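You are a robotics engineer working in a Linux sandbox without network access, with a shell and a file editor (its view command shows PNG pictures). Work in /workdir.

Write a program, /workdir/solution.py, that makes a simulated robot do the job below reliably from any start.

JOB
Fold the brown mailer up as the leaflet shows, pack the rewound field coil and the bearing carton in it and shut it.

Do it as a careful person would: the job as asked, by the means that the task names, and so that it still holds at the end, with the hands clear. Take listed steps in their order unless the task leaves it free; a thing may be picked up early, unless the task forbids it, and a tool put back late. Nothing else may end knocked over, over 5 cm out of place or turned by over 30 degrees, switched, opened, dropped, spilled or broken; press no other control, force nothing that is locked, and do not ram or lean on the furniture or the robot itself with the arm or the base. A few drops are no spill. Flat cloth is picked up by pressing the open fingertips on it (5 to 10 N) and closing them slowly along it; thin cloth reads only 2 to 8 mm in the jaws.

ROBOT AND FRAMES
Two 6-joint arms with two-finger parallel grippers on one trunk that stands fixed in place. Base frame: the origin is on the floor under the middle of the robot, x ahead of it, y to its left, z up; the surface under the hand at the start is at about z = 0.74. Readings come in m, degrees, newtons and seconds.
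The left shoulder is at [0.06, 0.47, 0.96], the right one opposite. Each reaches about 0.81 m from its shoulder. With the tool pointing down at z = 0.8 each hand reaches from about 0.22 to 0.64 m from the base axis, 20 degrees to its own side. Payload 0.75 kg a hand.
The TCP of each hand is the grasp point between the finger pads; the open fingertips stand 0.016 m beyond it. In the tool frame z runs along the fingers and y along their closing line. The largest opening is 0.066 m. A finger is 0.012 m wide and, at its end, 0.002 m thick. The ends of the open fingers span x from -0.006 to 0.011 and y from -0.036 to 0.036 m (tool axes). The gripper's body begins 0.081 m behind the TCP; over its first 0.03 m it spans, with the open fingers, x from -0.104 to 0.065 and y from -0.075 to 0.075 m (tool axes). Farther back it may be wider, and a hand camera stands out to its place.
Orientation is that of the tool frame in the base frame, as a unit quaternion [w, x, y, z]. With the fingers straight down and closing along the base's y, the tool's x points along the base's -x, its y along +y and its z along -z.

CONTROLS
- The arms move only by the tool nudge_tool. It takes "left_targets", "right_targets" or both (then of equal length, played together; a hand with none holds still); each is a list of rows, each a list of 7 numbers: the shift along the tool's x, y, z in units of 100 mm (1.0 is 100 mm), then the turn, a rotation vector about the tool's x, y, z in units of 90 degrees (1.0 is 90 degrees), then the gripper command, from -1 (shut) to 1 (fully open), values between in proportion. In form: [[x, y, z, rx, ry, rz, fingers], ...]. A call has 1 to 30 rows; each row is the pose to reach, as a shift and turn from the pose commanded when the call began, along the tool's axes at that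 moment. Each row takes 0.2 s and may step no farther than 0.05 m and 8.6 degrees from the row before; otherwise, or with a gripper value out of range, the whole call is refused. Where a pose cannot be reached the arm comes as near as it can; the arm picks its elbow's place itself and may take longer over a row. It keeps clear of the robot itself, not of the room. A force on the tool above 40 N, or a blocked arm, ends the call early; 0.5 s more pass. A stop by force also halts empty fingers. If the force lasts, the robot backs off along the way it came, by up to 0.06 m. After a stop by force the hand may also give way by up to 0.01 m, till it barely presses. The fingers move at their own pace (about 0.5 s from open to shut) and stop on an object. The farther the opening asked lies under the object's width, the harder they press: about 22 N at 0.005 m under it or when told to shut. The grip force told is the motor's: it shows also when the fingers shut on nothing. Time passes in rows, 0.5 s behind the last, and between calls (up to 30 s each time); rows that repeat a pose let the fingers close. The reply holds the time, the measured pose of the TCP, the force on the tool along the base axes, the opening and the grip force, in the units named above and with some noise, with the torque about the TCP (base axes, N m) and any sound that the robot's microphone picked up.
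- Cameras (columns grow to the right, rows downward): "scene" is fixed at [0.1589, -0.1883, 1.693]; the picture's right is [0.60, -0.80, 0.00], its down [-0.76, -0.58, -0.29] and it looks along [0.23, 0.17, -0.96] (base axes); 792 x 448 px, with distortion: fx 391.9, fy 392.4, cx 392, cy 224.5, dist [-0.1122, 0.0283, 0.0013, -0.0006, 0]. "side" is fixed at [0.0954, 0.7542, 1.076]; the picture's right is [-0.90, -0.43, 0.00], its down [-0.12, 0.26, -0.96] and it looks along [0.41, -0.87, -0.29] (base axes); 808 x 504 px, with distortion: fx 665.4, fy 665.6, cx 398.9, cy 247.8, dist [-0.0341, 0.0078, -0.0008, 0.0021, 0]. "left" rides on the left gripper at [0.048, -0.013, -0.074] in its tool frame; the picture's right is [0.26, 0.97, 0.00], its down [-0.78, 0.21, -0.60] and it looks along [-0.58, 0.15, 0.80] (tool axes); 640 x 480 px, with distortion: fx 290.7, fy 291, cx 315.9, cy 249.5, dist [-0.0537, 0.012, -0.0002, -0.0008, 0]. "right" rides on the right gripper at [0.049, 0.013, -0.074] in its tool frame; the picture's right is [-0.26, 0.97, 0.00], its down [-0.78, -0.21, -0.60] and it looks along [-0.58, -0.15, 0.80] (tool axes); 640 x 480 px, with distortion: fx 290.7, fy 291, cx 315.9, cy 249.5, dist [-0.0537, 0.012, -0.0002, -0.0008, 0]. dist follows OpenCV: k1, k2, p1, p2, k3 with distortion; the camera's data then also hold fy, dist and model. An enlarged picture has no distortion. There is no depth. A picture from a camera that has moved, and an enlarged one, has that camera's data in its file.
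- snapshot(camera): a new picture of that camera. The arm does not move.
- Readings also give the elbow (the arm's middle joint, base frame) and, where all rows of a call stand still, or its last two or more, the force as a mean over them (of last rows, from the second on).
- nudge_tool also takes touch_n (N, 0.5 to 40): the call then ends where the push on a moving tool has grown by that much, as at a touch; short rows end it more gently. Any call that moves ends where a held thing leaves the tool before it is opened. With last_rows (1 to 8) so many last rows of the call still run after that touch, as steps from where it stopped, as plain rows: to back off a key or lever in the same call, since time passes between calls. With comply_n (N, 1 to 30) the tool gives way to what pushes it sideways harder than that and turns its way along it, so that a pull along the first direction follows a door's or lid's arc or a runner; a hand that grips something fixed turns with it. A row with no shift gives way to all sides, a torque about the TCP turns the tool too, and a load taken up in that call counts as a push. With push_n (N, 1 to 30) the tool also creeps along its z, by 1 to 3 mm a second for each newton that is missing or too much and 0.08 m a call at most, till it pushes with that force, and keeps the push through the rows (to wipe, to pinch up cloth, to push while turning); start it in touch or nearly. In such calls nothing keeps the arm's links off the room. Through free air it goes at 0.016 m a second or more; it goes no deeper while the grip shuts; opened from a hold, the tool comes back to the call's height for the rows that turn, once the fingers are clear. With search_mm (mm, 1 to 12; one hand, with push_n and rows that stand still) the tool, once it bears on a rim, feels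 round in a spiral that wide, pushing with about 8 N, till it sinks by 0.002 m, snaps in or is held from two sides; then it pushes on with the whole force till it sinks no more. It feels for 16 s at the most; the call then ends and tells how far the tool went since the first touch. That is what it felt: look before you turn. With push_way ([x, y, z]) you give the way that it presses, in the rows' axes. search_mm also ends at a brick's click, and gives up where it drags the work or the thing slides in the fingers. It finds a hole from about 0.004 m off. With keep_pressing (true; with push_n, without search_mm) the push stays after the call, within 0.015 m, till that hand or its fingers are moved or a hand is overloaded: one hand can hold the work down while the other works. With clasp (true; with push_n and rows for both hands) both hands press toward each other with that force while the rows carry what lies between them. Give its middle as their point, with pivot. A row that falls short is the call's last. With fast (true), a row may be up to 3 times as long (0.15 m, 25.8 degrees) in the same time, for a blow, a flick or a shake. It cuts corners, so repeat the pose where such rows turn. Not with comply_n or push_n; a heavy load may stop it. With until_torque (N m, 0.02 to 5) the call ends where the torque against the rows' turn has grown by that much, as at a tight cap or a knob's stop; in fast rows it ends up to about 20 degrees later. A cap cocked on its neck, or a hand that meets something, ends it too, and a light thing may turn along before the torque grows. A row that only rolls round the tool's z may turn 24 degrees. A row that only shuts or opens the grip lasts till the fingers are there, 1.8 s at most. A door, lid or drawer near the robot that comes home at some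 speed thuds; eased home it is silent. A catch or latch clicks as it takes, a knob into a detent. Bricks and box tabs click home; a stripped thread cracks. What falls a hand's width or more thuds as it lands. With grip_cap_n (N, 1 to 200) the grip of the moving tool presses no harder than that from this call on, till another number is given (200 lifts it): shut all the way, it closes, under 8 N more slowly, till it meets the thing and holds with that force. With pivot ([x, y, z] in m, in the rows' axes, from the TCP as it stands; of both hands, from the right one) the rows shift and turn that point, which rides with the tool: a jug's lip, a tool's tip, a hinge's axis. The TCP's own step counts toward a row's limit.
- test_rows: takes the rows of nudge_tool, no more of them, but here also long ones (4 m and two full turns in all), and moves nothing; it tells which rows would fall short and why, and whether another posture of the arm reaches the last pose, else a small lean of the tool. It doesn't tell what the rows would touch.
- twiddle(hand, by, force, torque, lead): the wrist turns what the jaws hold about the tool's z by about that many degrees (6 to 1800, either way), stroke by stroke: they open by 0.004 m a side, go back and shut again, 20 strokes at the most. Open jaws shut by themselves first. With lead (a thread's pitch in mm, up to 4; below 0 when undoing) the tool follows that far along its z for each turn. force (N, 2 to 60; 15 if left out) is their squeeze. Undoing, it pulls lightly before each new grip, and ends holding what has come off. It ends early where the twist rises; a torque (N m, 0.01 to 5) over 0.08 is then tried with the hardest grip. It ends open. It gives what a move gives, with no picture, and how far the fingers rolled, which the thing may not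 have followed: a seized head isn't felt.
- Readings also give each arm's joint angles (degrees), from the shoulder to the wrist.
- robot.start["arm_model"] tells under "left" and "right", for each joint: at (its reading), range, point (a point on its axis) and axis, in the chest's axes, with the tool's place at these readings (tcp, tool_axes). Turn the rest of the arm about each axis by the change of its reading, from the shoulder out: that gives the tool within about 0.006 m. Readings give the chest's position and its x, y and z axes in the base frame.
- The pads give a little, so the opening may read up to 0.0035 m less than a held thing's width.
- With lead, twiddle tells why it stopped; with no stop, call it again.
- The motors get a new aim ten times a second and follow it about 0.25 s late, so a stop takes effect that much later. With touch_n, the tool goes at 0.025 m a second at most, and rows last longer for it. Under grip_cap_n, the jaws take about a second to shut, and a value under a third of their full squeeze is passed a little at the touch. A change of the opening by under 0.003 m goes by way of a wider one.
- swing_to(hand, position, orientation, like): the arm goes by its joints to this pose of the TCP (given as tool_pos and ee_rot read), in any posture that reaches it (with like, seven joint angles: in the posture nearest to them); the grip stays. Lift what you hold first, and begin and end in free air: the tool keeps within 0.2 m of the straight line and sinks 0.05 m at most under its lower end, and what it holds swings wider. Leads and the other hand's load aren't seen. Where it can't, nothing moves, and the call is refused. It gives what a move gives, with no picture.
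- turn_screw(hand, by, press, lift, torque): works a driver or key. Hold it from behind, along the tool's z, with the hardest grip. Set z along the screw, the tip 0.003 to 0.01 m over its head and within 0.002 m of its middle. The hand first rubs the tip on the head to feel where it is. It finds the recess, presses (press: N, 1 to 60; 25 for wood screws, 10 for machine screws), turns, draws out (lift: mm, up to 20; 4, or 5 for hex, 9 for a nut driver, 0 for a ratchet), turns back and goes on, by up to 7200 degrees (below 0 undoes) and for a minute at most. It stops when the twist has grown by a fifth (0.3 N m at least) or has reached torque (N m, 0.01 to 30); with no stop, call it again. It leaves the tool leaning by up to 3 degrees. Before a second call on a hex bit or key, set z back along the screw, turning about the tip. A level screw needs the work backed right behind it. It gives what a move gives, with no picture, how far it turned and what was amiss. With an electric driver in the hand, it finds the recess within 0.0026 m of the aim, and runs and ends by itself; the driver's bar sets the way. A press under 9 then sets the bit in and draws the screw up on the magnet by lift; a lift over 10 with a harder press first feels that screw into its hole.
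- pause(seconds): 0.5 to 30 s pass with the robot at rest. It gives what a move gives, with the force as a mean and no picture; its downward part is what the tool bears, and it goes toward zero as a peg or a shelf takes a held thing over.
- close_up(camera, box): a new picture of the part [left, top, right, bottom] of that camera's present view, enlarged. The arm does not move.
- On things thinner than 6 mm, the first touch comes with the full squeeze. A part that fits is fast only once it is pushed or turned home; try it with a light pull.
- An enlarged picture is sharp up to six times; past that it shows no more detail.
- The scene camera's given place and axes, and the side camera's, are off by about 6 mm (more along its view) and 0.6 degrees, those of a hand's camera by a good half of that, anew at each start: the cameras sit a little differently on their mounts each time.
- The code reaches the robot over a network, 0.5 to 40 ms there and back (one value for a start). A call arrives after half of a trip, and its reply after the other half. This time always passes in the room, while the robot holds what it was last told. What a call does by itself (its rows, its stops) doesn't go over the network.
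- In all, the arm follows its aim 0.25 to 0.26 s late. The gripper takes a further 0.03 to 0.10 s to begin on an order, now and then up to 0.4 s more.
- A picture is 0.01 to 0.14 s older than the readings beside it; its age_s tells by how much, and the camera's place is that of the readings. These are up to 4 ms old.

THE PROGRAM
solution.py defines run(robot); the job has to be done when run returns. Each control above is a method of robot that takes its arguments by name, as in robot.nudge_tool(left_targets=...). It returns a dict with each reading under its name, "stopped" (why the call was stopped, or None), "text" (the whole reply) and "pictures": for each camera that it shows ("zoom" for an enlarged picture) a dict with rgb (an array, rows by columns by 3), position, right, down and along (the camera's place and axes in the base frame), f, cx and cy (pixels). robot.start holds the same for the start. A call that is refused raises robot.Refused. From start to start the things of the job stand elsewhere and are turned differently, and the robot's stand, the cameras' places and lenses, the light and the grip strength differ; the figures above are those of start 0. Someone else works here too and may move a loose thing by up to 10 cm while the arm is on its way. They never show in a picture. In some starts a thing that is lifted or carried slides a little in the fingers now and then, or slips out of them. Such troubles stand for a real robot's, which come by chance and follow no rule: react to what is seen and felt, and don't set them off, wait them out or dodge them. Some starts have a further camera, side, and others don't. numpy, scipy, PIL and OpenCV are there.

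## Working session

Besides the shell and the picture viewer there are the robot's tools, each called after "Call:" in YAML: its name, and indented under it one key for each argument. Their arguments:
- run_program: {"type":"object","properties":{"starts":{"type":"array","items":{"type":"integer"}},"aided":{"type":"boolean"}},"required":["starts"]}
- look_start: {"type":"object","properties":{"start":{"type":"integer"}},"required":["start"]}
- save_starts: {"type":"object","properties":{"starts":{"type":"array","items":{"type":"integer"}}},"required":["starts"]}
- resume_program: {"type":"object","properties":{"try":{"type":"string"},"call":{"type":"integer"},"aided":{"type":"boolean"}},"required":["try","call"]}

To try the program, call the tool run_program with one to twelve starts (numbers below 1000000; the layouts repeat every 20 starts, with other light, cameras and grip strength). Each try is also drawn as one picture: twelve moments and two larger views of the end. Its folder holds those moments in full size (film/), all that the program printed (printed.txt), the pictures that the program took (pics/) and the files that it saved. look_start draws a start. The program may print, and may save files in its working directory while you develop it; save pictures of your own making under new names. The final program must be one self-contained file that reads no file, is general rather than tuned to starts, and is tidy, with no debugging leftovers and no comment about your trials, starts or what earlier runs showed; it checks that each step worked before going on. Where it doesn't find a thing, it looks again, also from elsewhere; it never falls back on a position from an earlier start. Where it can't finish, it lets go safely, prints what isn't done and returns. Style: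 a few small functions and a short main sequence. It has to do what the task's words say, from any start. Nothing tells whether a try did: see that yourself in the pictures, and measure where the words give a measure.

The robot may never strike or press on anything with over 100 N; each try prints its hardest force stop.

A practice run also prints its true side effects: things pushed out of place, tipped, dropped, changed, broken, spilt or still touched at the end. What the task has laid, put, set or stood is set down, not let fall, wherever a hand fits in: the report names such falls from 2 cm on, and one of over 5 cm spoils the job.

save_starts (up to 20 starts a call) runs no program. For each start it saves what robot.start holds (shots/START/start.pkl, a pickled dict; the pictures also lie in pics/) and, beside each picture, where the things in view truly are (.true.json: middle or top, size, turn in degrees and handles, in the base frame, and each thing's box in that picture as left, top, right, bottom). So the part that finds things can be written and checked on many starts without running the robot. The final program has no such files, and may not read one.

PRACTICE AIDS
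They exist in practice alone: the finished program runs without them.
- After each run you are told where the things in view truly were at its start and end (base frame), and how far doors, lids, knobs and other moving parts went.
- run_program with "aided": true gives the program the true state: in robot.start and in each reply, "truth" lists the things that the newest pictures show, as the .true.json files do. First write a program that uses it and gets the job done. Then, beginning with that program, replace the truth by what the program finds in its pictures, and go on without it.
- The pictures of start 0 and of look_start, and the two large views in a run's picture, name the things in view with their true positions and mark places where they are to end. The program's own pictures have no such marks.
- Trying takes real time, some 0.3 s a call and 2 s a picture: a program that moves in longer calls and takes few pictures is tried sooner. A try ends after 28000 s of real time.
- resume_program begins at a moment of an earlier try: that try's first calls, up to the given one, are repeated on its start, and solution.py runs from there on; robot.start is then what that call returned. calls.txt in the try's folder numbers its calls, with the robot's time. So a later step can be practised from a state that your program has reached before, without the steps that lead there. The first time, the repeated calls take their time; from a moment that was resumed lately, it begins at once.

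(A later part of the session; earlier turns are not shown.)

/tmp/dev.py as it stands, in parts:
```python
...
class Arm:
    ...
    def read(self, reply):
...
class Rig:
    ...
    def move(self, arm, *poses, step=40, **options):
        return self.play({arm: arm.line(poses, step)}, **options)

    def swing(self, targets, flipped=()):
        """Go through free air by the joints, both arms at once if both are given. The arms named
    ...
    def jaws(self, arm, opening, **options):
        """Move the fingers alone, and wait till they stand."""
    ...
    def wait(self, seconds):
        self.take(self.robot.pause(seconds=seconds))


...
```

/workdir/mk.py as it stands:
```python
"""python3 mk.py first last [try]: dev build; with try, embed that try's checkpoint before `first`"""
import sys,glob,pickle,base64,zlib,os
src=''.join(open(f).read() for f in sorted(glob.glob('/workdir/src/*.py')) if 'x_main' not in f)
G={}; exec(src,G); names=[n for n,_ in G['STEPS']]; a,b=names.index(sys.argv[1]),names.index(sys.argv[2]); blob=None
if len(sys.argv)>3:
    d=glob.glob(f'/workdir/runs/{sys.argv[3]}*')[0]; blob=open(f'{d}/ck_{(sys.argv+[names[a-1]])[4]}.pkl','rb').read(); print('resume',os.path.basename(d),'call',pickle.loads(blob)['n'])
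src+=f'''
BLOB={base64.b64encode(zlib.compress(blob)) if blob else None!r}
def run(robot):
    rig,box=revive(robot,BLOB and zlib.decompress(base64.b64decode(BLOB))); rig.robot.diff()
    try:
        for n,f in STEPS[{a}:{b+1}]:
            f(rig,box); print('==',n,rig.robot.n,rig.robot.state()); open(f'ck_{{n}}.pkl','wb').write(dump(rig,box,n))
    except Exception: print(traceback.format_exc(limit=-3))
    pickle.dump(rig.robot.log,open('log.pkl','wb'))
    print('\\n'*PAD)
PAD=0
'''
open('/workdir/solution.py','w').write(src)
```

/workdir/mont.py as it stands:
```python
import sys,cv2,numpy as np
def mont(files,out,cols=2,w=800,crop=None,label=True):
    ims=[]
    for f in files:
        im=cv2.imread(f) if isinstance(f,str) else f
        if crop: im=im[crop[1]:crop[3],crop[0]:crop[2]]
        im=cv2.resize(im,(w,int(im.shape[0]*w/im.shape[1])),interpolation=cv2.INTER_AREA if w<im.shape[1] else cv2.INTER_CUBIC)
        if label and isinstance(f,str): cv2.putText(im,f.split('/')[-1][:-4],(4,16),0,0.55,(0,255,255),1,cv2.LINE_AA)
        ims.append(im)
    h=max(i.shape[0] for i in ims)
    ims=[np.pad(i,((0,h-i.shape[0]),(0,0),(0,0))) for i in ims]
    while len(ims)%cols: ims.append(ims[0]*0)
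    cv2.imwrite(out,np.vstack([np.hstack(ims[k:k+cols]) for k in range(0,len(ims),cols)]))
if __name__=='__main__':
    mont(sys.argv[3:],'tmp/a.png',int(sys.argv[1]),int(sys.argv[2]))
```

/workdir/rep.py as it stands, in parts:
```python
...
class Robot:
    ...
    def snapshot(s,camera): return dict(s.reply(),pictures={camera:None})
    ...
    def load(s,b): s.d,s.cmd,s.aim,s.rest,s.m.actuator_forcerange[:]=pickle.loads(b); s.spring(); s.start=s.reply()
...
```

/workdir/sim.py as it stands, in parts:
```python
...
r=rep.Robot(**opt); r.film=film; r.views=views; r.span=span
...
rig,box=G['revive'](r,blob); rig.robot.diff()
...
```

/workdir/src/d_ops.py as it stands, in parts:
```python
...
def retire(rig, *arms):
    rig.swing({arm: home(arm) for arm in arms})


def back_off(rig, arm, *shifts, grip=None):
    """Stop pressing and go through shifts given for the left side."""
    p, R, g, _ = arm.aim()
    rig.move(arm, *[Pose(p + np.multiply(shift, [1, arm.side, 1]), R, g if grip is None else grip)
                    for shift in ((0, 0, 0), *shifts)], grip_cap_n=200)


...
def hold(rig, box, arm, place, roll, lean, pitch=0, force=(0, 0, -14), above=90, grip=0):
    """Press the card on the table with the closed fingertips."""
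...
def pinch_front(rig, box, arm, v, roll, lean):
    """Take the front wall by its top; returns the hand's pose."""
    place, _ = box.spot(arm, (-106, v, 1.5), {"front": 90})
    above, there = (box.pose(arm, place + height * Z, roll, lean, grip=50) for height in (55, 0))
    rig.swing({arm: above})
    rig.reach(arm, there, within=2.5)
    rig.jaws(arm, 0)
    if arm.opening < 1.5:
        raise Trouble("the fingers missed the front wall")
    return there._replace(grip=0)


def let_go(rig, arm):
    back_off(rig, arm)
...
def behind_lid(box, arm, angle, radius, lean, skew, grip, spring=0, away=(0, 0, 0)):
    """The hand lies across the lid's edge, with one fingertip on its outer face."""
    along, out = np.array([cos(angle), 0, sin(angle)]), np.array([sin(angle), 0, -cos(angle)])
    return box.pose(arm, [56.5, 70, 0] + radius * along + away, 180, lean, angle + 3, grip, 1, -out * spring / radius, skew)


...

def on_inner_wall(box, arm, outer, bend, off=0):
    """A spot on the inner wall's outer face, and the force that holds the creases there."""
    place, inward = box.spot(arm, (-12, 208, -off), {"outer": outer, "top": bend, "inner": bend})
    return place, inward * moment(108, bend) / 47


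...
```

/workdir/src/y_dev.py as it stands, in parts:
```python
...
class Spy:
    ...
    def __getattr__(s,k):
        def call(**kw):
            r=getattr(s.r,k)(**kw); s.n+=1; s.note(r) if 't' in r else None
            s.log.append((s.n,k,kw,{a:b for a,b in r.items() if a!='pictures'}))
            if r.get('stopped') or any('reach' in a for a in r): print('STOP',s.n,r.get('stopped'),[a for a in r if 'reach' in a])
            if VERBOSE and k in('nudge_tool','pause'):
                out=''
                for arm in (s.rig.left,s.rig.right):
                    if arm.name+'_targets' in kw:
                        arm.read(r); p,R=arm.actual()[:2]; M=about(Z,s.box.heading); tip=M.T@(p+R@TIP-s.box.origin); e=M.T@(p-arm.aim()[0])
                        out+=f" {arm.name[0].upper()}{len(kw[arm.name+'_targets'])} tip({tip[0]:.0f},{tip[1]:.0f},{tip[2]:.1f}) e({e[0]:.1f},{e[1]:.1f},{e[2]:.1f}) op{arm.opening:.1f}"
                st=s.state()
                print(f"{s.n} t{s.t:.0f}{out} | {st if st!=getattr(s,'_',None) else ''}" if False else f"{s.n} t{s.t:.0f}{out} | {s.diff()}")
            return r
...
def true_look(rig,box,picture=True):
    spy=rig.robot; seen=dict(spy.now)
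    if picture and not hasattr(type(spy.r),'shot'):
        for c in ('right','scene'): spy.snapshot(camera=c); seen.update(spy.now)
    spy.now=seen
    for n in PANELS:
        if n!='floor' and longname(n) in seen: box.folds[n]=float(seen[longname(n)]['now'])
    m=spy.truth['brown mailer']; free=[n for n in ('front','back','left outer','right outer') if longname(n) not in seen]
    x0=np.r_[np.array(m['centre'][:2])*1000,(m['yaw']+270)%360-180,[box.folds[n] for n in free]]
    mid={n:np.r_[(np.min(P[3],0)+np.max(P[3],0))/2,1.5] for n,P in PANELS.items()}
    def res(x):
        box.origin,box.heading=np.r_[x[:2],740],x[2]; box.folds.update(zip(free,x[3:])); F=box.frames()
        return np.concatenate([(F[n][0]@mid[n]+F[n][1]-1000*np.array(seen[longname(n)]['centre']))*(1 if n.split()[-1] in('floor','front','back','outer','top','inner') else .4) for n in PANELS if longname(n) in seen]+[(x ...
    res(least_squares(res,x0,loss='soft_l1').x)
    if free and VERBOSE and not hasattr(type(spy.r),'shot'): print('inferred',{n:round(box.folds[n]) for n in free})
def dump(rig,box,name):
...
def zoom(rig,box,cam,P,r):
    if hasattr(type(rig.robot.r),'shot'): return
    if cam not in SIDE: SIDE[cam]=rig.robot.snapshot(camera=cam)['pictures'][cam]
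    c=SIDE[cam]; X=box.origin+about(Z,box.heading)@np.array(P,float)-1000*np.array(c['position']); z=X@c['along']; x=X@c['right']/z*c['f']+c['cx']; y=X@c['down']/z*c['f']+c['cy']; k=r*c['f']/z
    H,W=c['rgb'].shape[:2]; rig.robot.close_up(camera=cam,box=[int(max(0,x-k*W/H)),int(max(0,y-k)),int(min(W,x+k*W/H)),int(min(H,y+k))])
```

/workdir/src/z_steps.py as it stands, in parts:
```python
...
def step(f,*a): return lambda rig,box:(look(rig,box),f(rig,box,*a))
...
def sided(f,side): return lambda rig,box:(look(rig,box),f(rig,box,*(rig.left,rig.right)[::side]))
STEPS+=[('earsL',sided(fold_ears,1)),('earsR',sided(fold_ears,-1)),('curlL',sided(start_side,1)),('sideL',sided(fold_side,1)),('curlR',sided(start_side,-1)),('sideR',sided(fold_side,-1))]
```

Call:
resume_program:
  try: "029_start0"
  call: 95
  aided: true

```text
start 0: the program ran to its end; ended at 370 s after 80 calls; force stops 0; side effects: none; picture: runs/031_start0/film.png
truly, at the start (base frame, m): brown mailer middle [0.349, 0.038, 0.741], turned -70.0 degrees; rewound field coil middle [0.471, -0.202, 0.748], turned -18.0 degrees; brown mailer inside top [0.353, 0.039, 0.743], turned -70.0 degrees; bearing carton middle [0.356, -0.248, 0.748], turned -115.0 degrees; brown mailer right inner wall middle [0.417, -0.144, 0.741], turned to 0.0 degrees (shut 90.0, open 0.0); brown mailer right wall top middle [0.405, -0.112, 0.741], turned to 0.0 degrees (shut 90.0, open 0.0); brown mailer right front ear middle [0.308, -0.1, 0.741], turned to -0.0 degrees (shut 90.0, open 0.0); brown mailer right outer wall middle [0.393, -0.08, 0.741], turned to -0.0 degrees (shut 90.0, open 0.0); brown mailer left outer wall middle [0.306, 0.155, 0.741], turned to -0.0 degrees (shut 90.0, open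 0.0); brown mailer left back ear middle [0.391, 0.176, 0.741], turned to 0.0 degrees (shut 90.0, open 0.0); brown mailer left wall top middle [0.294, 0.188, 0.741], turned to 0.0 degrees (shut 90.0, open 0.0); brown mailer back wall middle [0.432, 0.068, 0.741], turned to -0.0 degrees (shut 90.0, open 0.0); brown mailer left front ear middle [0.228, 0.115, 0.741], turned to -0.0 degrees (shut 90.0, open 0.0); brown mailer front wall middle [0.267, 0.007, 0.741], turned to 0.0 degrees (shut 90.0, open 0.0); brown mailer left inner wall middle [0.282, 0.22, 0.741], turned to 0.0 degrees (shut 90.0, open 0.0); brown mailer right back ear middle [0.47, -0.04, 0.741], turned to 0.0 degrees (shut 90.0, open 0.0)
truly, at the end (base frame, m): brown mailer middle [0.34, 0.049, 0.741], turned -89.0 degrees; rewound field coil middle [0.471, -0.202, 0.748], turned -18.0 degrees; brown mailer inside top [0.344, 0.049, 0.743], turned -89.0 degrees; bearing carton middle [0.356, -0.248, 0.748], turned -115.0 degrees; brown mailer left inner wall middle [0.339, 0.181, 0.816], turned to 51.9 degrees (shut 90.0, open 0.0); brown mailer left wall top middle [0.338, 0.193, 0.785], turned to 23.6 degrees (shut 90.0, open 0.0); brown mailer left lid wing middle [0.424, 0.155, 0.856], turned to 1.1 degrees (shut 90.0, open 0.0); yellow pilot lamp middle [0.37, 0.351, 0.763], turned -90.0 degrees; red link plug middle [0.31, 0.349, 0.762], turned -90.0 degrees; brown mailer left outer wall middle [0.339, 0.167, 0.762], turned to 39.3 degrees (shut 90.0, open 0.0); brown mailer left back ear middle [0.379, 0.144, 0.777], turned to 79.0 degrees (shut 90.0, open 0.0); red pilot lamp middle [0.37, 0.395, 0.763], turned -90.0 degrees; brown mailer left front ear middle [0.307, 0.138, 0.772],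 turned to 90.9 degrees (shut 90.0, open 0.0); brown mailer right inner wall middle [0.342, -0.145, 0.743], turned to 1.1 degrees (shut 90.0, open 0.0); blue link plug middle [0.31, 0.395, 0.762], turned -90.0 degrees; brown mailer right lid wing middle [0.426, -0.055, 0.856], turned to 1.2 degrees (shut 90.0, open 0.0)
truly, parts that move: brown mailer right inner wall turns from 90 (shut) to 0 (open) degrees: 0 at the start, 0 to 1.2 on the way, 1.1 at the end; brown mailer right wall top turns from 90 (shut) to 0 (open) degrees: 0 at the start, 0 to 2 on the way, 1.1 at the end; brown mailer right front ear turns from 90 (shut) to 0 (open) degrees: -0 at the start, -14.2 to 150.3 on the way, 89.2 at the end; brown mailer right outer wall turns from 90 (shut) to 0 (open) degrees: -0 at the start, -0 to 5.3 on the way, 0.5 at the end; brown mailer left outer wall turns from 90 (shut) to 0 (open) degrees: -0 at the start, -0 to 90.4 on the way, 39.3 at the end; brown mailer left back ear turns from 90 (shut) to 0 (open) degrees: 0 at the start, -1.2 to 144.9 on the way, 79 at the end; brown mailer left wall top turns from 90 (shut) to 0 (open) degrees: 0 at the start, -0.4 to 62 on the way, 23.6 at the end; brown mailer back wall turns from 90 (shut) to 0 (open) degrees: -0 at the start, -0 to 94 on the way, 75.7 at the end

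147 t327 L3 tip(-14,245,80.5) e(-1.0,-0.4,0.3) op65.7 | 
148 t328 R2 tip(-46,-65,93.6) e(2.6,-1.4,-0.5) op2.6 | F=80 ro=5 rt=2 at=(343,35,38,h0,t19)
149 t329 L4 tip(-15,171,75.1) e(-2.0,-0.1,-0.2) op65.7 | at=(342,35,38,h1,t19)
150 t330 R3 tip(-55,-52,55.8) e(1.9,-1.8,4.7) op2.6 | F=88 lo=16 lt=6 li=6 ro=2 rt=1 at=(343,38,5,h0,t3)
151 t331 R1 tip(-55,-53,52.1) e(1.7,-2.8,1.1) op2.6 | lo=17 at=(343,38,3,h1,t2)
152 t333 L6 tip(-14,134,120.5) e(-1.0,0.1,-0.2) op66.0 | lo=50 li=5 ro=1 at=(342,38,2,h1,t1)
153 t335 L6 tip(-14,68,122.6) e(-0.6,-0.3,-0.4) op52.5 | lbe=90 lo=90 at=(342,37,0,h1,t0)
154 t336 L6 tip(-12,21,80.0) e(0.7,0.9,1.4) op45.6 | B=74 lbe=100 lt=62 li=36
155 t339 L11 tip(-14,205,185.0) e(-1.0,0.2,0.2) op63.8 | B=73 lt=31 li=15 ri=1
== curlL 155 F=88 B=73 lfe=91 lt=31 li=15 rfe=89 rbe=88 rw=1 ro=1 rt=1 ri=1 at=(342,37,0,h1,t0)
inferred {'left outer': 46}
158 t344 L18 tip(-11,217,130.1) e(0.5,-0.3,0.8) op63.8 | 
159 t345 L3 tip(-10,213,63.8) e(1.4,0.6,1.5) op63.8 | lo=46
160 t348 L14 tip(-15,68,64.1) e(-3.7,-3.2,0.3) op59.5 | B=74 lbe=99 lo=90 lt=62 li=31
161 t349 L3 tip(-12,69,49.3) e(-0.4,0.1,0.6) op50.9 | lfe=92 lbe=97 lt=56 li=59
162 t350 L3 tip(-11,74,38.2) e(1.1,0.3,2.7) op41.4 | F=89 lbe=94 lt=48 li=86
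163 t352 L3 tip(-9,78,33.5) e(2.5,-2.7,7.9) op31.6 | F=88 lbe=92 lt=40 li=106
164 t353 L3 tip(-9,80,33.6) e(2.4,-9.0,11.5) op30.5 | F=89 lfe=91 lbe=89 lo=89 lt=38 li=109
165 t354 L2 tip(-9,80,33.6) e(2.3,-8.6,11.5) op30.0 | lt=37 li=111
166 t355 L2 tip(-10,80,33.6) e(2.2,-8.2,11.5) op29.0 | B=75
167 t356 L2 tip(-10,80,33.6) e(2.2,-8.2,11.5) op28.9 | li=112
168 t356 L1 tip(-9,81,33.4) e(2.3,-7.9,11.3) op28.0 | lt=38
169 t358 L2 tip(-13,81,27.2) e(-1.3,-7.7,5.2) op32.0 | F=88 B=76 lt=39 li=111 at=(340,39,0,h2,t0)
170 t359 L2 tip(-13,81,27.0) e(-1.3,-7.5,5.0) op31.8 | 
STOP 171 stopped in row 4 (left hand): the held thing left the tool; the commanded pose is now the measured one []
171 t361 L4 tip(-11,85,68.5) e(1.0,-3.9,-33.5) op30.6 | L=-1 lbe=90 lo=51 li=77 at=(339,40,1,h3,t0)
172 t361 R1 tip(-59,-46,52.0) e(0.8,0.6,1.0) op2.5 | F=90 lbe=93 lo=52 at=(338,41,1,h3,t1)
173 t363 R2 tip(-57,-43,53.7) e(2.7,3.3,2.6) op39.4 | F=88 lbe=92 ro=0 at=(338,41,0,h3,t0)
174 t364 R3 tip(-58,-41,114.8) e(1.2,5.8,13.5) op39.4 | lbe=93
175 t370 L26 tip(12,234,139.9) e(-1.8,-1.3,-4.8) op65.7 R26 tip(4,-262,154.1) e(1.6,7.0,9.5) op65.7 | lbe=79 lo=39 lt=24 li=52 at=(340,49,0,h1,t0)
== sideL 175 lfe=91 lbe=79 lw=1 lo=39 lt=24 li=52 rw=1 ri=1 at=(340,49,0,h1,t0)
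```

```bash
cd /workdir && head -50 runs/031_start0/printed.txt | cut -c1-150; ls runs/031_start0/ runs/031_start0/film runs/031_start0/pics
```

```text
inferred {'front': 81, 'back': -280, 'right outer': 0}
98 t195 R14 tip(-14,-24,100.6) e(0.5,1.3,1.3) op0.1 | F=83 B=81 L=1 rfe=-14 rbe=-1 rw=1 at=(338,38,1,h1,t0)
99 t196 R4 tip(-15,-25,12.4) e(0.3,-0.2,1.1) op0.1 | 
100 t198 R3 tip(-16,-26,5.0) e(-0.7,-0.7,0.7) op0.1 | at=(338,38,0,h1,t0)
101 t198 R1 tip(-16,-26,4.8) e(-0.6,-1.0,0.5) op0.1 | 
102 t203 L22 tip(77,169,119.1) e(-3.1,-1.2,-1.6) op0.0 | 
103 t205 L5 tip(78,126,41.3) e(0.7,-0.6,0.5) op0.0 | 
104 t207 L7 tip(36,124,41.6) e(3.9,2.1,-0.8) op0.0 | B=94 lbe=35
105 t209 L7 tip(18,86,40.0) e(1.4,-1.0,1.8) op0.0 | B=92 lbe=102
106 t210 L6 tip(36,59,31.9) e(4.3,1.1,2.1) op0.0 | B=78 lbe=144
107 t221 | B=77 lbe=145
108 t223 L9 tip(22,161,68.0) e(1.5,-1.1,0.2) op0.0 | lbe=86
109 t225 L4 tip(-86,166,122.3) e(1.4,1.8,1.8) op0.0 | 
110 t226 L5 tip(-85,121,38.8) e(-0.4,-0.2,-1.7) op0.0 | 
111 t228 L7 tip(-39,124,42.6) e(-1.7,-1.2,0.3) op0.0 | F=84 lfe=36
112 t230 L7 tip(-17,88,39.8) e(-0.3,-1.2,1.0) op0.0 | lfe=97
113 t232 L6 tip(-36,54,30.6) e(-4.5,-3.8,0.8) op0.0 | F=76 lfe=152
114 t243 | lfe=153
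115 t245 L9 tip(-19,158,68.3) e(0.8,-3.6,0.5) op0.0 | lfe=91
116 t247 R6 tip(-24,-134,104.4) e(0.3,0.8,0.0) op0.1 | 
117 t252 L21 tip(14,233,144.9) e(-0.7,0.5,0.2) op66.0 R21 tip(15,-272,144.6) e(-0.9,-0.0,-0.1) op65.9 | 
== earsL 117 lbe=86 lw=1 rw=1 at=(338,38,0,h1,t0)
inferred {'front': 81, 'back': -283, 'right outer': 0}
120 t255 L14 tip(-15,25,100.5) e(0.3,0.4,1.2) op0.0 | 
121 t256 L4 tip(-13,24,12.9) e(1.5,-0.9,1.6) op0.0 | 
122 t258 L3 tip(-15,27,4.9) e(0.1,1.9,0.6) op0.0 | at=(337,38,0,h1,t0)
123 t258 L1 tip(-15,27,4.7) e(0.1,2.1,0.4) op0.0 | 
124 t263 R22 tip(81,-170,123.4) e(0.7,-0.3,2.7) op0.0 | 
125 t265 R5 tip(76,-125,41.8) e(-1.0,1.4,1.0) op0.0 | 
126 t267 R7 tip(33,-124,40.7) e(1.6,-2.3,-1.7) op0.0 | B=92 rbe=35
127 t269 R7 tip(17,-87,39.3) e(0.4,-0.5,1.2) op0.0 | rbe=101
128 t271 R6 tip(36,-59,32.0) e(4.3,-1.4,2.1) op0.0 | B=76 rbe=147
129 t281 | B=74 rbe=148 at=(337,39,0,h1,t0)
130 t284 R9 tip(19,-161,66.4) e(-1.3,0.7,-1.4) op0.0 | rbe=88
131 t285 R4 tip(-88,-164,121.5) e(-0.3,0.1,1.0) op0.0 | 
132 t287 R5 tip(-87,-124,39.5) e(-2.5,-2.3,-1.0) op0.0 | F=74 L=0 rfe=-13 at=(338,40,0,h1,t0)
133 t289 R7 tip(-39,-123,42.3) e(-2.2,2.7,0.1) op0.0 | F=88 rfe=35
134 t291 R7 tip(-16,-88,40.1) e(0.1,1.3,1.3) op0.0 | rfe=97
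135 t292 R6 tip(-37,-55,30.0) e(-4.9,2.5,0.3) op0.0 | F=77 rfe=149
136 t303 | rfe=150
137 t305 R9 tip(-18,-161,67.1) e(1.8,0.6,-0.7) op0.0 | rfe=89
138 t307 L6 tip(-21,135,103.2) e(1.6,-0.6,-1.1) op0.0 | 
139 t312 L21 tip(16,236,142.9) e(-0.5,1.3,-1.8) op65.7 R21 tip(9,-270,144.6) e(1.0,0.4,-0.1) op66.0 | 
== earsR 139 lbe=86 lw=1 rw=1 at=(338,40,0,h1,t0)
inferred {'front': 81, 'back': -286, 'right outer': 0}
142 t318 R26 tip(-57,-50,106.1) e(-0.8,-0.2,0.1) op50.0 | 
143 t319 R3 tip(-58,-50,51.5) e(-1.2,-0.3,0.5) op50.0 | 
144 t320 R2 tip(-57,-51,50.8) e(-0.2,-1.1,-0.3) op2.6 | F=88 B=73 at=(341,39,0,h1,t0)
145 t321 R2 tip(-56,-51,50.8) e(0.0,-1.1,-0.2) op2.6 | 
146 t325 L19 tip(-15,243,125.1) e(-1.6,-2.3,-0.3) op65.7 | 
runs/031_start0/:
calls.txt
ck_curlL.pkl
ck_earsL.pkl
ck_earsR.pkl
ck_sideL.pkl
film
film.png
log.pkl
pics
printed.txt
solution.py

runs/031_start0/film:
00_191s.png
01_191s.png
02_203s.png
03_221s.png
04_243s.png
05_252s.png
06_281s.png
07_303s.png
08_312s.png
09_329s.png
10_358s.png
11_370s.png

runs/031_start0/pics:
125_scene.json
125_scene.png
126_right.json
126_right.png
127_scene.json
127_scene.png
151_right.json
151_right.png
152_scene.json
152_scene.png
176_right.json
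176_right.png
177_scene.json
177_scene.png
193_right.json
193_right.png
194_scene.json
194_scene.png
```

```bash
cd /workdir
python3 - <<'E'
s=open('src/d_ops.py').read()
a=s.index("def on_inner_wall")
s=s[:a]+'''def square_back(rig, box):
    """Push the back wall upright again, till its ears stand on the floor."""
    left, right, start = rig.left, rig.right, box.folds["back"]

    def at(angle, spring=0, away=(0, 0, 0)):
        return behind_lid(box, right, angle, 90, 88, 10, 46, spring, away)
    hold(rig, box, left, (-18, -30), 0, 15, 12, above=95)
    rig.swing({right: at(start - 10, away=(0, 110, 50))}, [right])
    rig.move(right, at(start - 10, away=(0, 80, 10)), at(start - 10), free=True)
    rig.move(right, at(85, 40), at(100, 80))
    rig.wait(3)
    rig.move(right, at(78), at(78, away=(0, 100, 15)))
    back_off(rig, left, (0, 10, 20), (-10, 110, 100))
    retire(rig, left, right)


'''+s[a:]
s=s.replace('''    rig.jaws(arm, 0)
    back_off(rig, arm)
    rig.jaws(arm, 30)
''','''    rig.jaws(arm, 0)
    zoom(rig, box, "scene", (0, 90 * arm.side, 40), 70)
    zoom(rig, box, "side", (0, 90 * arm.side, 40), 50)
    rig.robot.snapshot(camera=arm.name)
    back_off(rig, arm)
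    rig.jaws(arm, arm.opening + 20)
''')
open('src/d_ops.py','w').write(s)
s=open('src/z_steps.py').read()
s=s.replace("('curlL',","('square',step(square_back)),('curlL',")
open('src/z_steps.py','w').write(s)
s=open('src/y_dev.py').read()
s=s.replace("res(least_squares(res,x0,loss='soft_l1').x)","res(least_squares(res,x0,loss='soft_l1').x)\n    for n in free: box.folds[n]=(box.folds[n]+180)%360-180")
s=s.replace("""            if r.get('stopped') or""","""            for a in r:
                if 'sound' in a or 'hear' in a: print('SOUND',s.n,r[a])
            if r.get('stopped') or""")
open('src/y_dev.py','w').write(s)
E
python3 sim.py square square "set={'front':77,'back':74,'ear':89}" y=40 | tail -12; python3 mk.py square sideL 031 earsR; python3 - <<'E'
import pickle
L=pickle.load(open('/workdir/runs/031_start0/log.pkl','rb'))
print(set(k for l in L for k in l[3]))
E
```

```text
7 t14 L4 tip(-18,-30,11.5) e(0.4,0.1,0.2) op-1.0 | 
8 t15 L3 tip(-19,-28,4.1) e(-0.5,1.6,-0.1) op-1.1 | B=70 at=(335,40,0,h-0,t0)
9 t15 L1 tip(-19,-28,4.1) e(-0.5,1.6,-0.1) op-1.1 | 
10 t21 R25 tip(79,-179,138.7) e(-0.4,0.3,-0.0) op46.0 | 
11 t23 R6 tip(79,-68,88.8) e(-0.9,0.8,0.1) op46.0 | 
12 t24 R6 tip(24,-71,84.5) e(5.6,-1.3,1.0) op46.2 | B=92 L=20 rw=1 at=(335,40,1,h0,t0)
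13 t27 | L=19
14 t29 R6 tip(53,-170,106.5) e(0.4,-0.5,-0.1) op46.0 | B=71 L=3 T=-1 rw=0 at=(335,40,0,h0,t0)
15 t31 L6 tip(-28,80,104.3) e(0.2,0.0,-0.0) op-1.0 | at=(335,40,1,h0,t0)
16 t36 L22 tip(15,232,144.7) e(-0.2,-0.1,-0.0) op66.0 R22 tip(15,-273,144.8) e(0.1,-0.1,0.1) op66.0 | L=2
== square 27s q4>1 F=77 B=71 L=2 T=-1 lfe=89 lbe=89 rfe=89 rbe=89 at=(335,40,1,h0,t0) 
    floor / L-f1 5.6; floor / L-f-1 16.5; lid / R-f-1 3.4; R wing / R-f-1 3.9
resume 031_start0 call 139
{'stopped in row 4 (left hand)', 'right_torque', 'left_joint angles', 'right_contact_force', 'left_opening', 'right_tool_pos', 'taken', 'chest position', 'right_opening', 'left_ee_rot', 'stopped', 'right_mean force', 'chest axes', 'right_grip_force', 'right_ee_rot', 'left_mean force', 'text', 'left_torque', 'left_elbow', 't', 'truth', 'right_joint angles', 'left_contact_force', "left joints allow a turn about the tool's z of", 'left_grip_force', 'right_elbow', 'left_tool_pos', "right joints allow a turn about the tool's z of"}
```

Call:
resume_program:
  try: "031_start0"
  call: 139
  aided: true

```text
start 0: the program ran to its end; ended at 394 s after 51 calls; force stops 0; side effects: none; picture: runs/032_start0/film.png
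truly, at the start (base frame, m): brown mailer middle [0.349, 0.038, 0.741], turned -70.0 degrees; rewound field coil middle [0.471, -0.202, 0.748], turned -18.0 degrees; brown mailer inside top [0.353, 0.039, 0.743], turned -70.0 degrees; bearing carton middle [0.356, -0.248, 0.748], turned -115.0 degrees; brown mailer right inner wall middle [0.417, -0.144, 0.741], turned to 0.0 degrees (shut 90.0, open 0.0); brown mailer right wall top middle [0.405, -0.112, 0.741], turned to 0.0 degrees (shut 90.0, open 0.0); brown mailer right front ear middle [0.308, -0.1, 0.741], turned to -0.0 degrees (shut 90.0, open 0.0); brown mailer right outer wall middle [0.393, -0.08, 0.741], turned to -0.0 degrees (shut 90.0, open 0.0); brown mailer left outer wall middle [0.306, 0.155, 0.741], turned to -0.0 degrees (shut 90.0, open 0.0); brown mailer left back ear middle [0.391, 0.176, 0.741], turned to 0.0 degrees (shut 90.0, open 0.0); brown mailer left wall top middle [0.294, 0.188, 0.741], turned to 0.0 degrees (shut 90.0, open 0.0); brown mailer back wall middle [0.432, 0.068, 0.741], turned to -0.0 degrees (shut 90.0, open 0.0); brown mailer left front ear middle [0.228, 0.115, 0.741], turned to -0.0 degrees (shut 90.0, open 0.0); brown mailer front wall middle [0.267, 0.007, 0.741], turned to 0.0 degrees (shut 90.0, open 0.0); brown mailer left inner wall middle [0.282, 0.22, 0.741], turned to 0.0 degrees (shut 90.0, open 0.0); brown mailer right back ear middle [0.47, -0.04, 0.741], turned to 0.0 degrees (shut 90.0, open 0.0)
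truly, at the end (base frame, m): brown mailer middle [0.34, 0.043, 0.741], turned -91.0 degrees; rewound field coil middle [0.471, -0.202, 0.748], turned -18.0 degrees; brown mailer inside top [0.344, 0.043, 0.743], turned -91.0 degrees; bearing carton middle [0.356, -0.248, 0.748], turned -115.0 degrees; brown mailer left wall top middle [0.343, 0.177, 0.793], turned to 34.5 degrees (shut 90.0, open 0.0); brown mailer left inner wall middle [0.342, 0.151, 0.814], turned to 62.2 degrees (shut 90.0, open 0.0); brown mailer left lid wing middle [0.422, 0.147, 0.857], turned to 1.0 degrees (shut 90.0, open 0.0); yellow pilot lamp middle [0.37, 0.351, 0.763], turned -90.0 degrees; red link plug middle [0.31, 0.349, 0.762], turned -90.0 degrees; brown mailer left outer wall middle [0.342, 0.157, 0.766], turned to 50.3 degrees (shut 90.0, open 0.0); brown mailer right lid wing middle [0.417, -0.064, 0.857], turned to 1.2 degrees (shut 90.0, open 0.0); brown mailer right inner wall middle [0.335, -0.151, 0.744], turned to 1.2 degrees (shut 90.0, open 0.0); red pilot lamp middle [0.37, 0.395, 0.763], turned -90.0 degrees; blue link plug middle [0.31, 0.395, 0.762], turned -90.0 degrees; brown mailer left back ear middle [0.38, 0.134, 0.776], turned to 86.0 degrees (shut 90.0, open 0.0); brown mailer left front ear middle [0.31, 0.134, 0.772], turned to 90.6 degrees (shut 90.0, open 0.0)
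truly, parts that move: brown mailer right inner wall turns from 90 (shut) to 0 (open) degrees: 0 at the start, 0 to 1.2 on the way, 1.2 at the end; brown mailer right wall top turns from 90 (shut) to 0 (open) degrees: 0 at the start, 0 to 2 on the way, 1.1 at the end; brown mailer right front ear turns from 90 (shut) to 0 (open) degrees: -0 at the start, -14.2 to 150.3 on the way, 89.2 at the end; brown mailer right outer wall turns from 90 (shut) to 0 (open) degrees: -0 at the start, -0 to 4.9 on the way, 0.7 at the end; brown mailer left outer wall turns from 90 (shut) to 0 (open) degrees: -0 at the start, -0 to 90.4 on the way, 50.3 at the end; brown mailer left back ear turns from 90 (shut) to 0 (open) degrees: 0 at the start, -1.2 to 144.8 on the way, 86 at the end; brown mailer left wall top turns from 90 (shut) to 0 (open) degrees: 0 at the start, -0.4 to 67.7 on the way, 34.5 at the end; brown mailer back wall turns from 90 (shut) to 0 (open) degrees: -0 at the start, -0 to 94.2 on the way, 78 at the end
2.3) e(0.6,0.6,1.3) op2.6 | F=88 B=80 at=(340,39,0,h0,t0)
158 t348 R2 tip(-56,-49,52.4) e(0.7,0.6,1.3) op2.6 | 
159 t353 L20 tip(-15,246,125.0) e(-1.6,0.0,-0.3) op65.6 | 
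160 t354 L3 tip(-12,245,81.9) e(1.6,-0.4,1.6) op65.6 | 
161 t355 R2 tip(-46,-64,90.9) e(2.5,-0.8,-3.0) op2.6 | F=82 ro=5 rt=2 at=(342,33,35,h-1,t17)
162 t356 L4 tip(-14,170,75.0) e(-0.8,-0.5,-0.2) op65.6 | B=77 at=(341,33,35,h-1,t17)
163 t357 R3 tip(-55,-51,54.5) e(1.1,-0.6,3.5) op2.6 | F=89 B=76 lo=17 lt=7 li=6 ro=2 rt=1 at=(340,37,4,h-2,t2)
164 t358 R1 tip(-56,-50,52.8) e(0.6,-0.3,1.9) op2.6 | lo=20 at=(340,37,2,h-1,t1)
165 t360 L6 tip(-15,134,120.7) e(-2.0,-0.5,0.0) op65.7 | F=88 lo=52 lt=6 li=5 ro=1 at=(338,38,1,h0,t0)
166 t362 L6 tip(-13,68,122.0) e(-0.1,-0.1,-0.8) op53.1 | lbe=90 lo=90 lt=5 li=4 at=(338,38,0,h0,t0)
167 t364 L6 tip(-11,21,78.4) e(2.0,1.5,-0.2) op44.5 | B=77 lfe=91 lbe=100 lt=68 li=31
168 t367 L11 tip(-16,205,185.0) e(-2.3,0.5,0.1) op64.1 | F=89 B=76 lt=33 li=13 ri=1
== curlL 168 F=89 B=76 L=1 lfe=91 lt=33 li=13 rfe=89 rbe=88 rw=1 ro=1 rt=1 ri=1 at=(338,38,0,h0,t0)
inferred {'left outer': 47}
171 t371 L19 tip(-11,218,129.2) e(0.3,0.2,-0.1) op64.1 | 
172 t372 L3 tip(-11,211,62.4) e(0.1,-1.0,0.1) op64.1 | lo=46
173 t376 L14 tip(-15,70,64.2) e(-3.7,-1.9,0.3) op60.0 | B=77 lbe=98 lo=90 lt=65 li=26
174 t377 L3 tip(-13,70,48.7) e(-1.1,0.7,0.0) op51.0 | lbe=97 lt=64 li=51
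175 t378 L3 tip(-12,74,37.4) e(-0.4,-0.2,1.8) op41.7 | lbe=94 lt=59 li=76
STOP 176 stopped in row 3 (left hand): the held thing left the tool; the commanded pose is now the measured one []
176 t380 L3 tip(-10,80,31.3) e(1.8,-1.0,5.7) op28.5 | B=78 lbe=91 lt=50 li=102 at=(339,37,0,h0,t0)
177 t381 L3 tip(-9,84,30.8) e(2.9,-4.7,8.8) op18.5 | lbe=89 li=114 at=(340,36,1,h-1,t0)
178 t382 L2 tip(-9,84,30.8) e(3.0,-4.5,8.8) op18.1 | at=(340,36,1,h0,t0)
184 t383 L1 tip(-9,85,30.6) e(3.0,-4.1,8.6) op17.6 | B=79 lt=51 li=115
185 t384 L2 tip(-10,85,28.4) e(1.7,-4.0,6.4) op37.7 | lo=89 lt=50 li=104 at=(339,37,1,h0,t0)
186 t385 L4 tip(-11,89,104.4) e(1.1,0.7,2.4) op37.3 | lbe=86 lo=51 lt=35 li=62 at=(337,39,1,h1,t0)
187 t386 R1 tip(-58,-44,54.9) e(0.4,3.7,3.8) op2.6 | at=(338,42,4,h-1,t2)
188 t387 R2 tip(-57,-43,55.7) e(1.1,4.5,4.5) op39.8 | F=88 lo=50 lt=34 at=(340,43,0,h-1,t0)
189 t388 R3 tip(-56,-41,117.8) e(2.2,6.8,16.5) op39.8 | B=78
190 t394 L26 tip(11,236,148.5) e(-0.2,1.5,3.8) op65.7 R26 tip(13,-264,154.9) e(0.5,5.9,10.3) op65.6 | 
== sideL 190 lfe=91 lbe=86 lw=1 lo=50 lt=34 li=62 rw=1 ri=1 at=(340,43,0,h-1,t0)
```

```bash
cd /workdir && head -18 runs/032_start0/printed.txt | cut -c1-150; ls runs/032_start0/pics | tr '\n' ' '; python3 - <<'E'
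import pickle
L=pickle.load(open('/workdir/runs/032_start0/log.pkl','rb'))
for n,k,kw,r in L:
    if n in (176,178): print(r['text'][:900],'\n')
E
python3 mont.py 2 640 $(ls runs/032_start0/pics/*zoom*.png runs/032_start0/pics/*left.png | tail -3)
```

```text
inferred {'front': 81, 'back': 74, 'right outer': 0}
142 t315 L14 tip(-18,-33,99.7) e(-0.2,-2.8,0.4) op0.2 | F=77 B=74 lfe=91 rfe=89 rbe=88 at=(339,40,0,h1,t0)
143 t316 L4 tip(-18,-32,11.8) e(0.5,-2.0,0.5) op0.2 | 
144 t317 L3 tip(-18,-29,4.6) e(0.3,0.4,0.4) op0.2 | 
145 t318 L1 tip(-18,-29,4.5) e(0.4,0.6,0.2) op0.2 | 
146 t324 R25 tip(73,-180,139.4) e(-1.0,-0.7,-0.6) op45.9 | at=(338,40,0,h1,t0)
147 t325 R6 tip(75,-70,89.3) e(0.9,-0.7,-0.7) op45.9 | 
148 t327 R5 tip(24,-74,82.4) e(5.4,-4.4,-1.0) op46.6 | B=92 L=9 at=(337,39,0,h0,t0)
149 t330 | lfe=90 at=(337,39,1,h0,t0)
150 t332 R6 tip(55,-170,105.0) e(2.4,-1.2,-1.7) op46.0 | B=81 L=1 at=(337,39,0,h0,t0)
151 t334 L6 tip(-24,81,104.0) e(1.6,1.0,-0.3) op0.2 | at=(337,40,0,h0,t0)
152 t339 L22 tip(16,233,145.0) e(-1.5,0.9,0.3) op65.6 R22 tip(5,-272,144.6) e(0.1,1.1,-0.1) op66.0 | 
== square 152 lbe=86 lw=1 rw=1 at=(337,40,0,h0,t0)
inferred {'front': 81, 'back': 81, 'right outer': 0}
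155 t345 R26 tip(-57,-50,106.7) e(-0.2,0.2,0.7) op50.4 | 
156 t346 R3 tip(-57,-49,53.2) e(-0.4,0.7,2.2) op50.4 | 
157 t347 R2 tip(-56,-49,52.3) e(0.6,0.6,1.3) op2.6 | F=88 B=80 at=(340,39,0,h0,t0)
158 t348 R2 tip(-56,-49,52.4) e(0.7,0.6,1.3) op2.6 | 
178_right.json 178_right.png 179_scene.json 179_scene.png 192_right.json 192_right.png 193_scene.json 193_scene.png 209_right.json 209_right.png 210_scene.json 210_scene.png 219_scene.json 219_scene.png 220_zoom.json 220_zoom.png 221_side.json 221_side.png 222_zoom.json 222_zoom.png 223_left.json 223_left.png t: 379.8
left_tool_pos: [0.3239, 0.1247, 0.7863]
left_ee_rot: [0.01, 0.997, 0.053, 0.05]
left_contact_force: [-1.7, 1.5, 0.4]
left_torque: [-0.33, -0.13, 0.02]
left_opening: 0.0285
left_grip_force: 2.2
left_joint angles: [54.5, 29.9, 0.0, 103.2, -6.2, 42.9, -115.0]
left_elbow: [0.1786, 0.3055, 1.1896]
right_tool_pos: [0.2798, -0.0184, 0.8051]
right_ee_rot: [-0.149, 0.7, 0.683, 0.147]
right_contact_force: [-2.5, -3.3, 0.9]
right_torque: [0.22, -0.22, -0.13]
right_opening: 0.0026
right_grip_force: 22.0
right_joint angles: [59.4, 31.0, 0.0, 100.6, 24.8, 29.6, 131.1]
right_elbow: [0.1638, -0.2951, 1.1897]
left joints allow a turn about the tool's z of: [60.0, -290.0]
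chest position: [-0.0001, 0.0001, 0.9599]
chest axes: [[1.0, 0.0, 0.0], [0.0, 1.0, 0.0], [0.0, 0.0, 1.0]]
stopped in row 3 (left hand): the held thing left the tool; the commanded pose is now the measured one 

t: 381.9
left_tool_pos: [0.3252, 0.1291, 0.7859]
left_ee_rot: [0.018, 0.997, 0.055, 0.055]
left_contact_force: [4.6, -7.8, -2.0]
left_mean force: [5.22, -8.05, -1.8]
left_torque: [0.18, 0.06, 0.06]
left_opening: 0.0181
left_grip_force: 18.4
left_joint angles: [54.0, 29.2, 0.0, 104.9, -6.4, 40.9, -115.1]
left_elbow: [0.1789, 0.3115, 1.193]
right_tool_pos: [0.2805, -0.0189, 0.8053]
right_ee_rot: [-0.149, 0.702, 0.681, 0.146]
right_contact_force: [-1.4, -1.7, 0.1]
right_mean force: [-1.67, -2.66, 0.13]
right_torque: [0.03, -0.07, -0.16]
right_opening: 0.0026
right_grip_force: 21.9
right_joint angles: [59.2, 31.0, 0.0, 100.6, 24.7, 29.7, 131.3]
right_elbow: [0.1638, -0.2951, 1.1897]
left joints allow a turn about the tool's z of: [60.0, -290.0]
chest position: [-0.0001, 0.0001, 0.9599]
chest axes: [[1.0, 0.0, 0.0], [0.0, 1.0, 0.0], [0.0, 0.0, 1.0]] 
```

View /workdir/tmp/a.png

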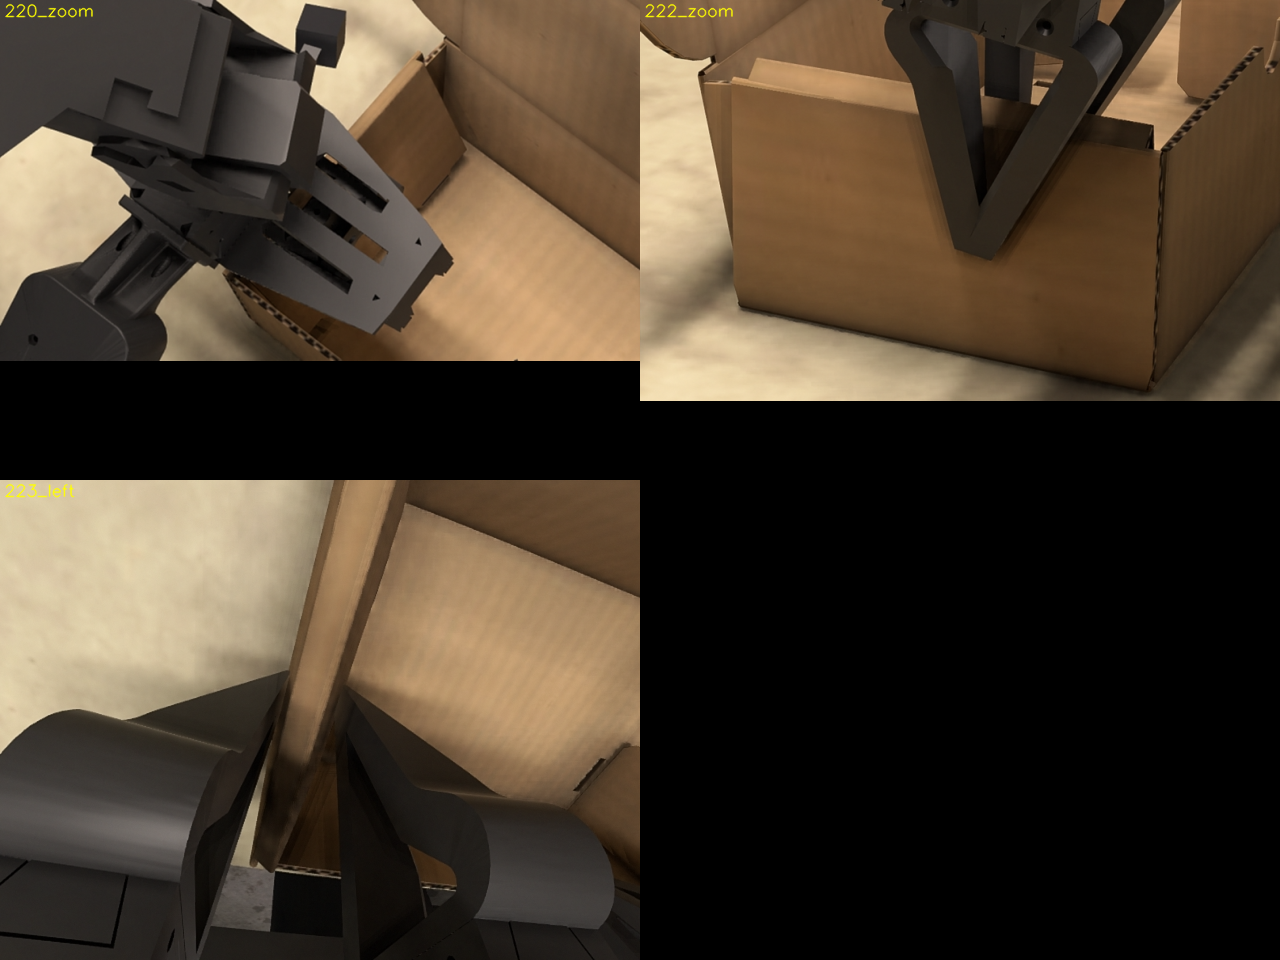

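```bash
cd /workdir && cat runs/029_start0/printed.txt | cut -c1-170; ls runs/02[6-9]_start0/*.pkl; grep -n "==" runs/02[6-8]_start0/printed.txt | cut -c1-150
```

```text
== front2 56 lfe=-14 rfe=-14 at=(351,40,1,h3,t0)
58 t100 R30 tip(139,-152,114.8) e(-2.9,1.2,-1.3) op65.9 | 
59 t101 R3 tip(143,-133,55.6) e(0.6,0.3,-0.5) op65.9 | 
60 t103 L8 tip(-61,-53,108.9) e(-2.7,-2.9,-2.6) op49.8 | F=88
61 t104 L3 tip(-60,-53,52.5) e(-2.1,-3.2,1.0) op49.8 | 
62 t105 L2 tip(-61,-50,51.0) e(-2.0,-0.1,-0.5) op49.8 | 
63 t106 L2 tip(-60,-49,51.0) e(-1.3,1.3,-0.5) op2.5 | at=(350,40,1,h3,t0)
64 t107 L2 tip(-60,-48,50.9) e(-1.4,1.5,-0.5) op2.5 | 
65 t108 L2 tip(-45,-33,114.2) e(2.6,1.2,-0.4) op2.5 | at=(357,46,49,h4,t13)
66 t110 R5 tip(140,-53,34.4) e(-1.7,0.5,-1.6) op65.9 | F=89 lw=2 at=(356,46,49,h4,t13)
67 t112 L6 tip(-58,-47,96.8) e(0.4,3.3,-4.6) op39.8 | F=88 B=1 lw=1 rw=2 at=(353,42,12,h5,t5)
68 t115 L14 tip(-18,-28,97.5) e(0.5,1.5,-1.7) op0.4 | lo=2 at=(354,42,12,h5,t5)
69 t116 L4 tip(-19,-29,14.1) e(-0.5,0.8,2.8) op0.4 | F=87 at=(354,43,10,h6,t5)
70 t117 L3 tip(-18,-28,6.5) e(0.3,1.8,2.3) op0.4 | F=86 B=5 L=1 lo=1 rw=8 at=(355,43,5,h6,t4)
71 t118 L1 tip(-18,-28,5.6) e(0.3,2.1,1.3) op0.4 | F=84 B=7 L=2 rw=11 at=(355,43,2,h6,t2)
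72 t123 R20 tip(12,-73,76.8) e(-0.3,-2.6,-3.7) op47.7 | F=82 B=108 L=0 lo=0 rw=2 at=(353,43,0,h5,t0)
73 t128 | 
74 t132 R17 tip(97,-171,87.8) e(1.0,-1.2,-5.0) op46.6 | B=56 L=1
75 t134 L6 tip(-23,80,106.2) e(-0.7,0.1,1.9) op0.4 | lt=1
76 t140 L28 tip(12,233,145.5) e(1.2,0.2,0.8) op66.1 R28 tip(-15,-272,143.7) e(-0.5,-0.4,-1.0) op65.6 | li=1
== back 77 lfe=-14 lw=1 lt=1 li=1 at=(353,43,0,h5,t0)
79 t146 L27 tip(-0,180,93.2) e(-0.4,-0.3,-1.5) op66.1 | 
80 t148 L4 tip(-1,181,11.0) e(-0.5,0.6,-0.7) op66.1 | 
81 t149 L3 tip(-0,181,5.4) e(-0.1,1.2,0.7) op66.1 | lt=0 li=0 at=(353,43,1,h5,t0)
82 t150 L1 tip(-0,182,5.3) e(-0.3,1.6,0.6) op66.1 | at=(352,43,1,h5,t0)
83 t156 R30 tip(99,-175,116.0) e(9.8,7.9,3.3) op45.6 | 
84 t157 R2 tip(88,-183,112.1) e(-0.2,0.0,-0.8) op45.6 | 
85 t159 R6 tip(86,-72,63.1) e(-0.2,1.6,-0.9) op45.6 | 
86 t161 R6 tip(49,-76,65.3) e(-2.3,-1.7,-5.0) op46.1 | B=76
87 t162 R5 tip(16,-78,57.6) e(-7.7,-0.8,-4.5) op46.1 | B=97 lo=1 lt=-1 li=1 at=(343,41,2,h2,t1)
88 t164 R5 tip(-9,-83,38.4) e(-11.1,-1.6,-5.7) op46.0 | B=120 lo=0 at=(335,40,1,h0,t0)
89 t165 R5 tip(-14,-87,22.9) e(-4.0,-2.2,2.4) op45.6 | B=138 lbe=-3 rbe=-10 at=(335,40,0,h0,t0)
90 t178 | B=139 lbe=-6 rbe=-11 at=(335,40,1,h0,t0)
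91 t182 R17 tip(50,-177,83.0) e(1.2,-1.8,-2.0) op45.3 | lbe=-1 rbe=-1
92 t183 L4 tip(-1,181,94.2) e(-1.3,1.4,-0.5) op65.9 | lt=0 li=0
93 t190 L30 tip(7,219,131.8) e(-1.6,1.9,-0.4) op65.9 R30 tip(-27,-274,145.5) e(0.4,-0.4,0.8) op65.3 | 
94 t191 L6 tip(15,231,144.4) e(-1.8,2.2,-0.3) op65.9 R6 tip(-27,-274,145.5) e(0.3,-0.4,0.8) op65.3 | 
== back2 95 lfe=-14 lbe=-1 lw=1 rw=2 at=(335,40,1,h0,t0)

runs/026_start0/ck_front2.pkl
runs/026_start0/log.pkl
runs/027_start0/ck_drag.pkl
runs/027_start0/ck_drag2.pkl
runs/027_start0/ck_front.pkl
runs/027_start0/ck_warm.pkl
runs/027_start0/log.pkl
runs/028_start0/ck_back.pkl
runs/028_start0/ck_front.pkl
runs/028_start0/ck_front2.pkl
runs/028_start0/log.pkl
runs/029_start0/ck_back.pkl
runs/029_start0/ck_back2.pkl
runs/029_start0/ck_front2.pkl
runs/029_start0/log.pkl
runs/026_start0/printed.txt:21:== front2 54 at=(356,36,0,h2,t0)
runs/027_start0/printed.txt:5:== warm 4 at=(349,38,0,h20,t0)
runs/027_start0/printed.txt:15:== drag 14 lt=1 at=(350,40,1,h5,t0)
runs/027_start0/printed.txt:22:== drag2 21 lt=1 rt=1 at=(346,41,1,h3,t0)
runs/027_start0/printed.txt:34:== front 34 lt=1 rt=1 at=(352,41,1,h3,t0)
runs/027_start0/printed.txt:72:    f(rig,box); print('==',n,rig.robot.n,rig.robot.state()); open(f'ck_{n}.pkl','wb').write(dump(rig,box,n))
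runs/028_start0/printed.txt:1:== front 35 lt=1 rt=1 at=(352,41,1,h3,t0)
runs/028_start0/printed.txt:20:== front2 55 lfe=-14 rfe=-14 at=(351,40,1,h3,t0)
runs/028_start0/printed.txt:50:== back 85 lfe=-12 lw=1 lt=1 li=1 at=(342,76,0,h-10,t0)
```

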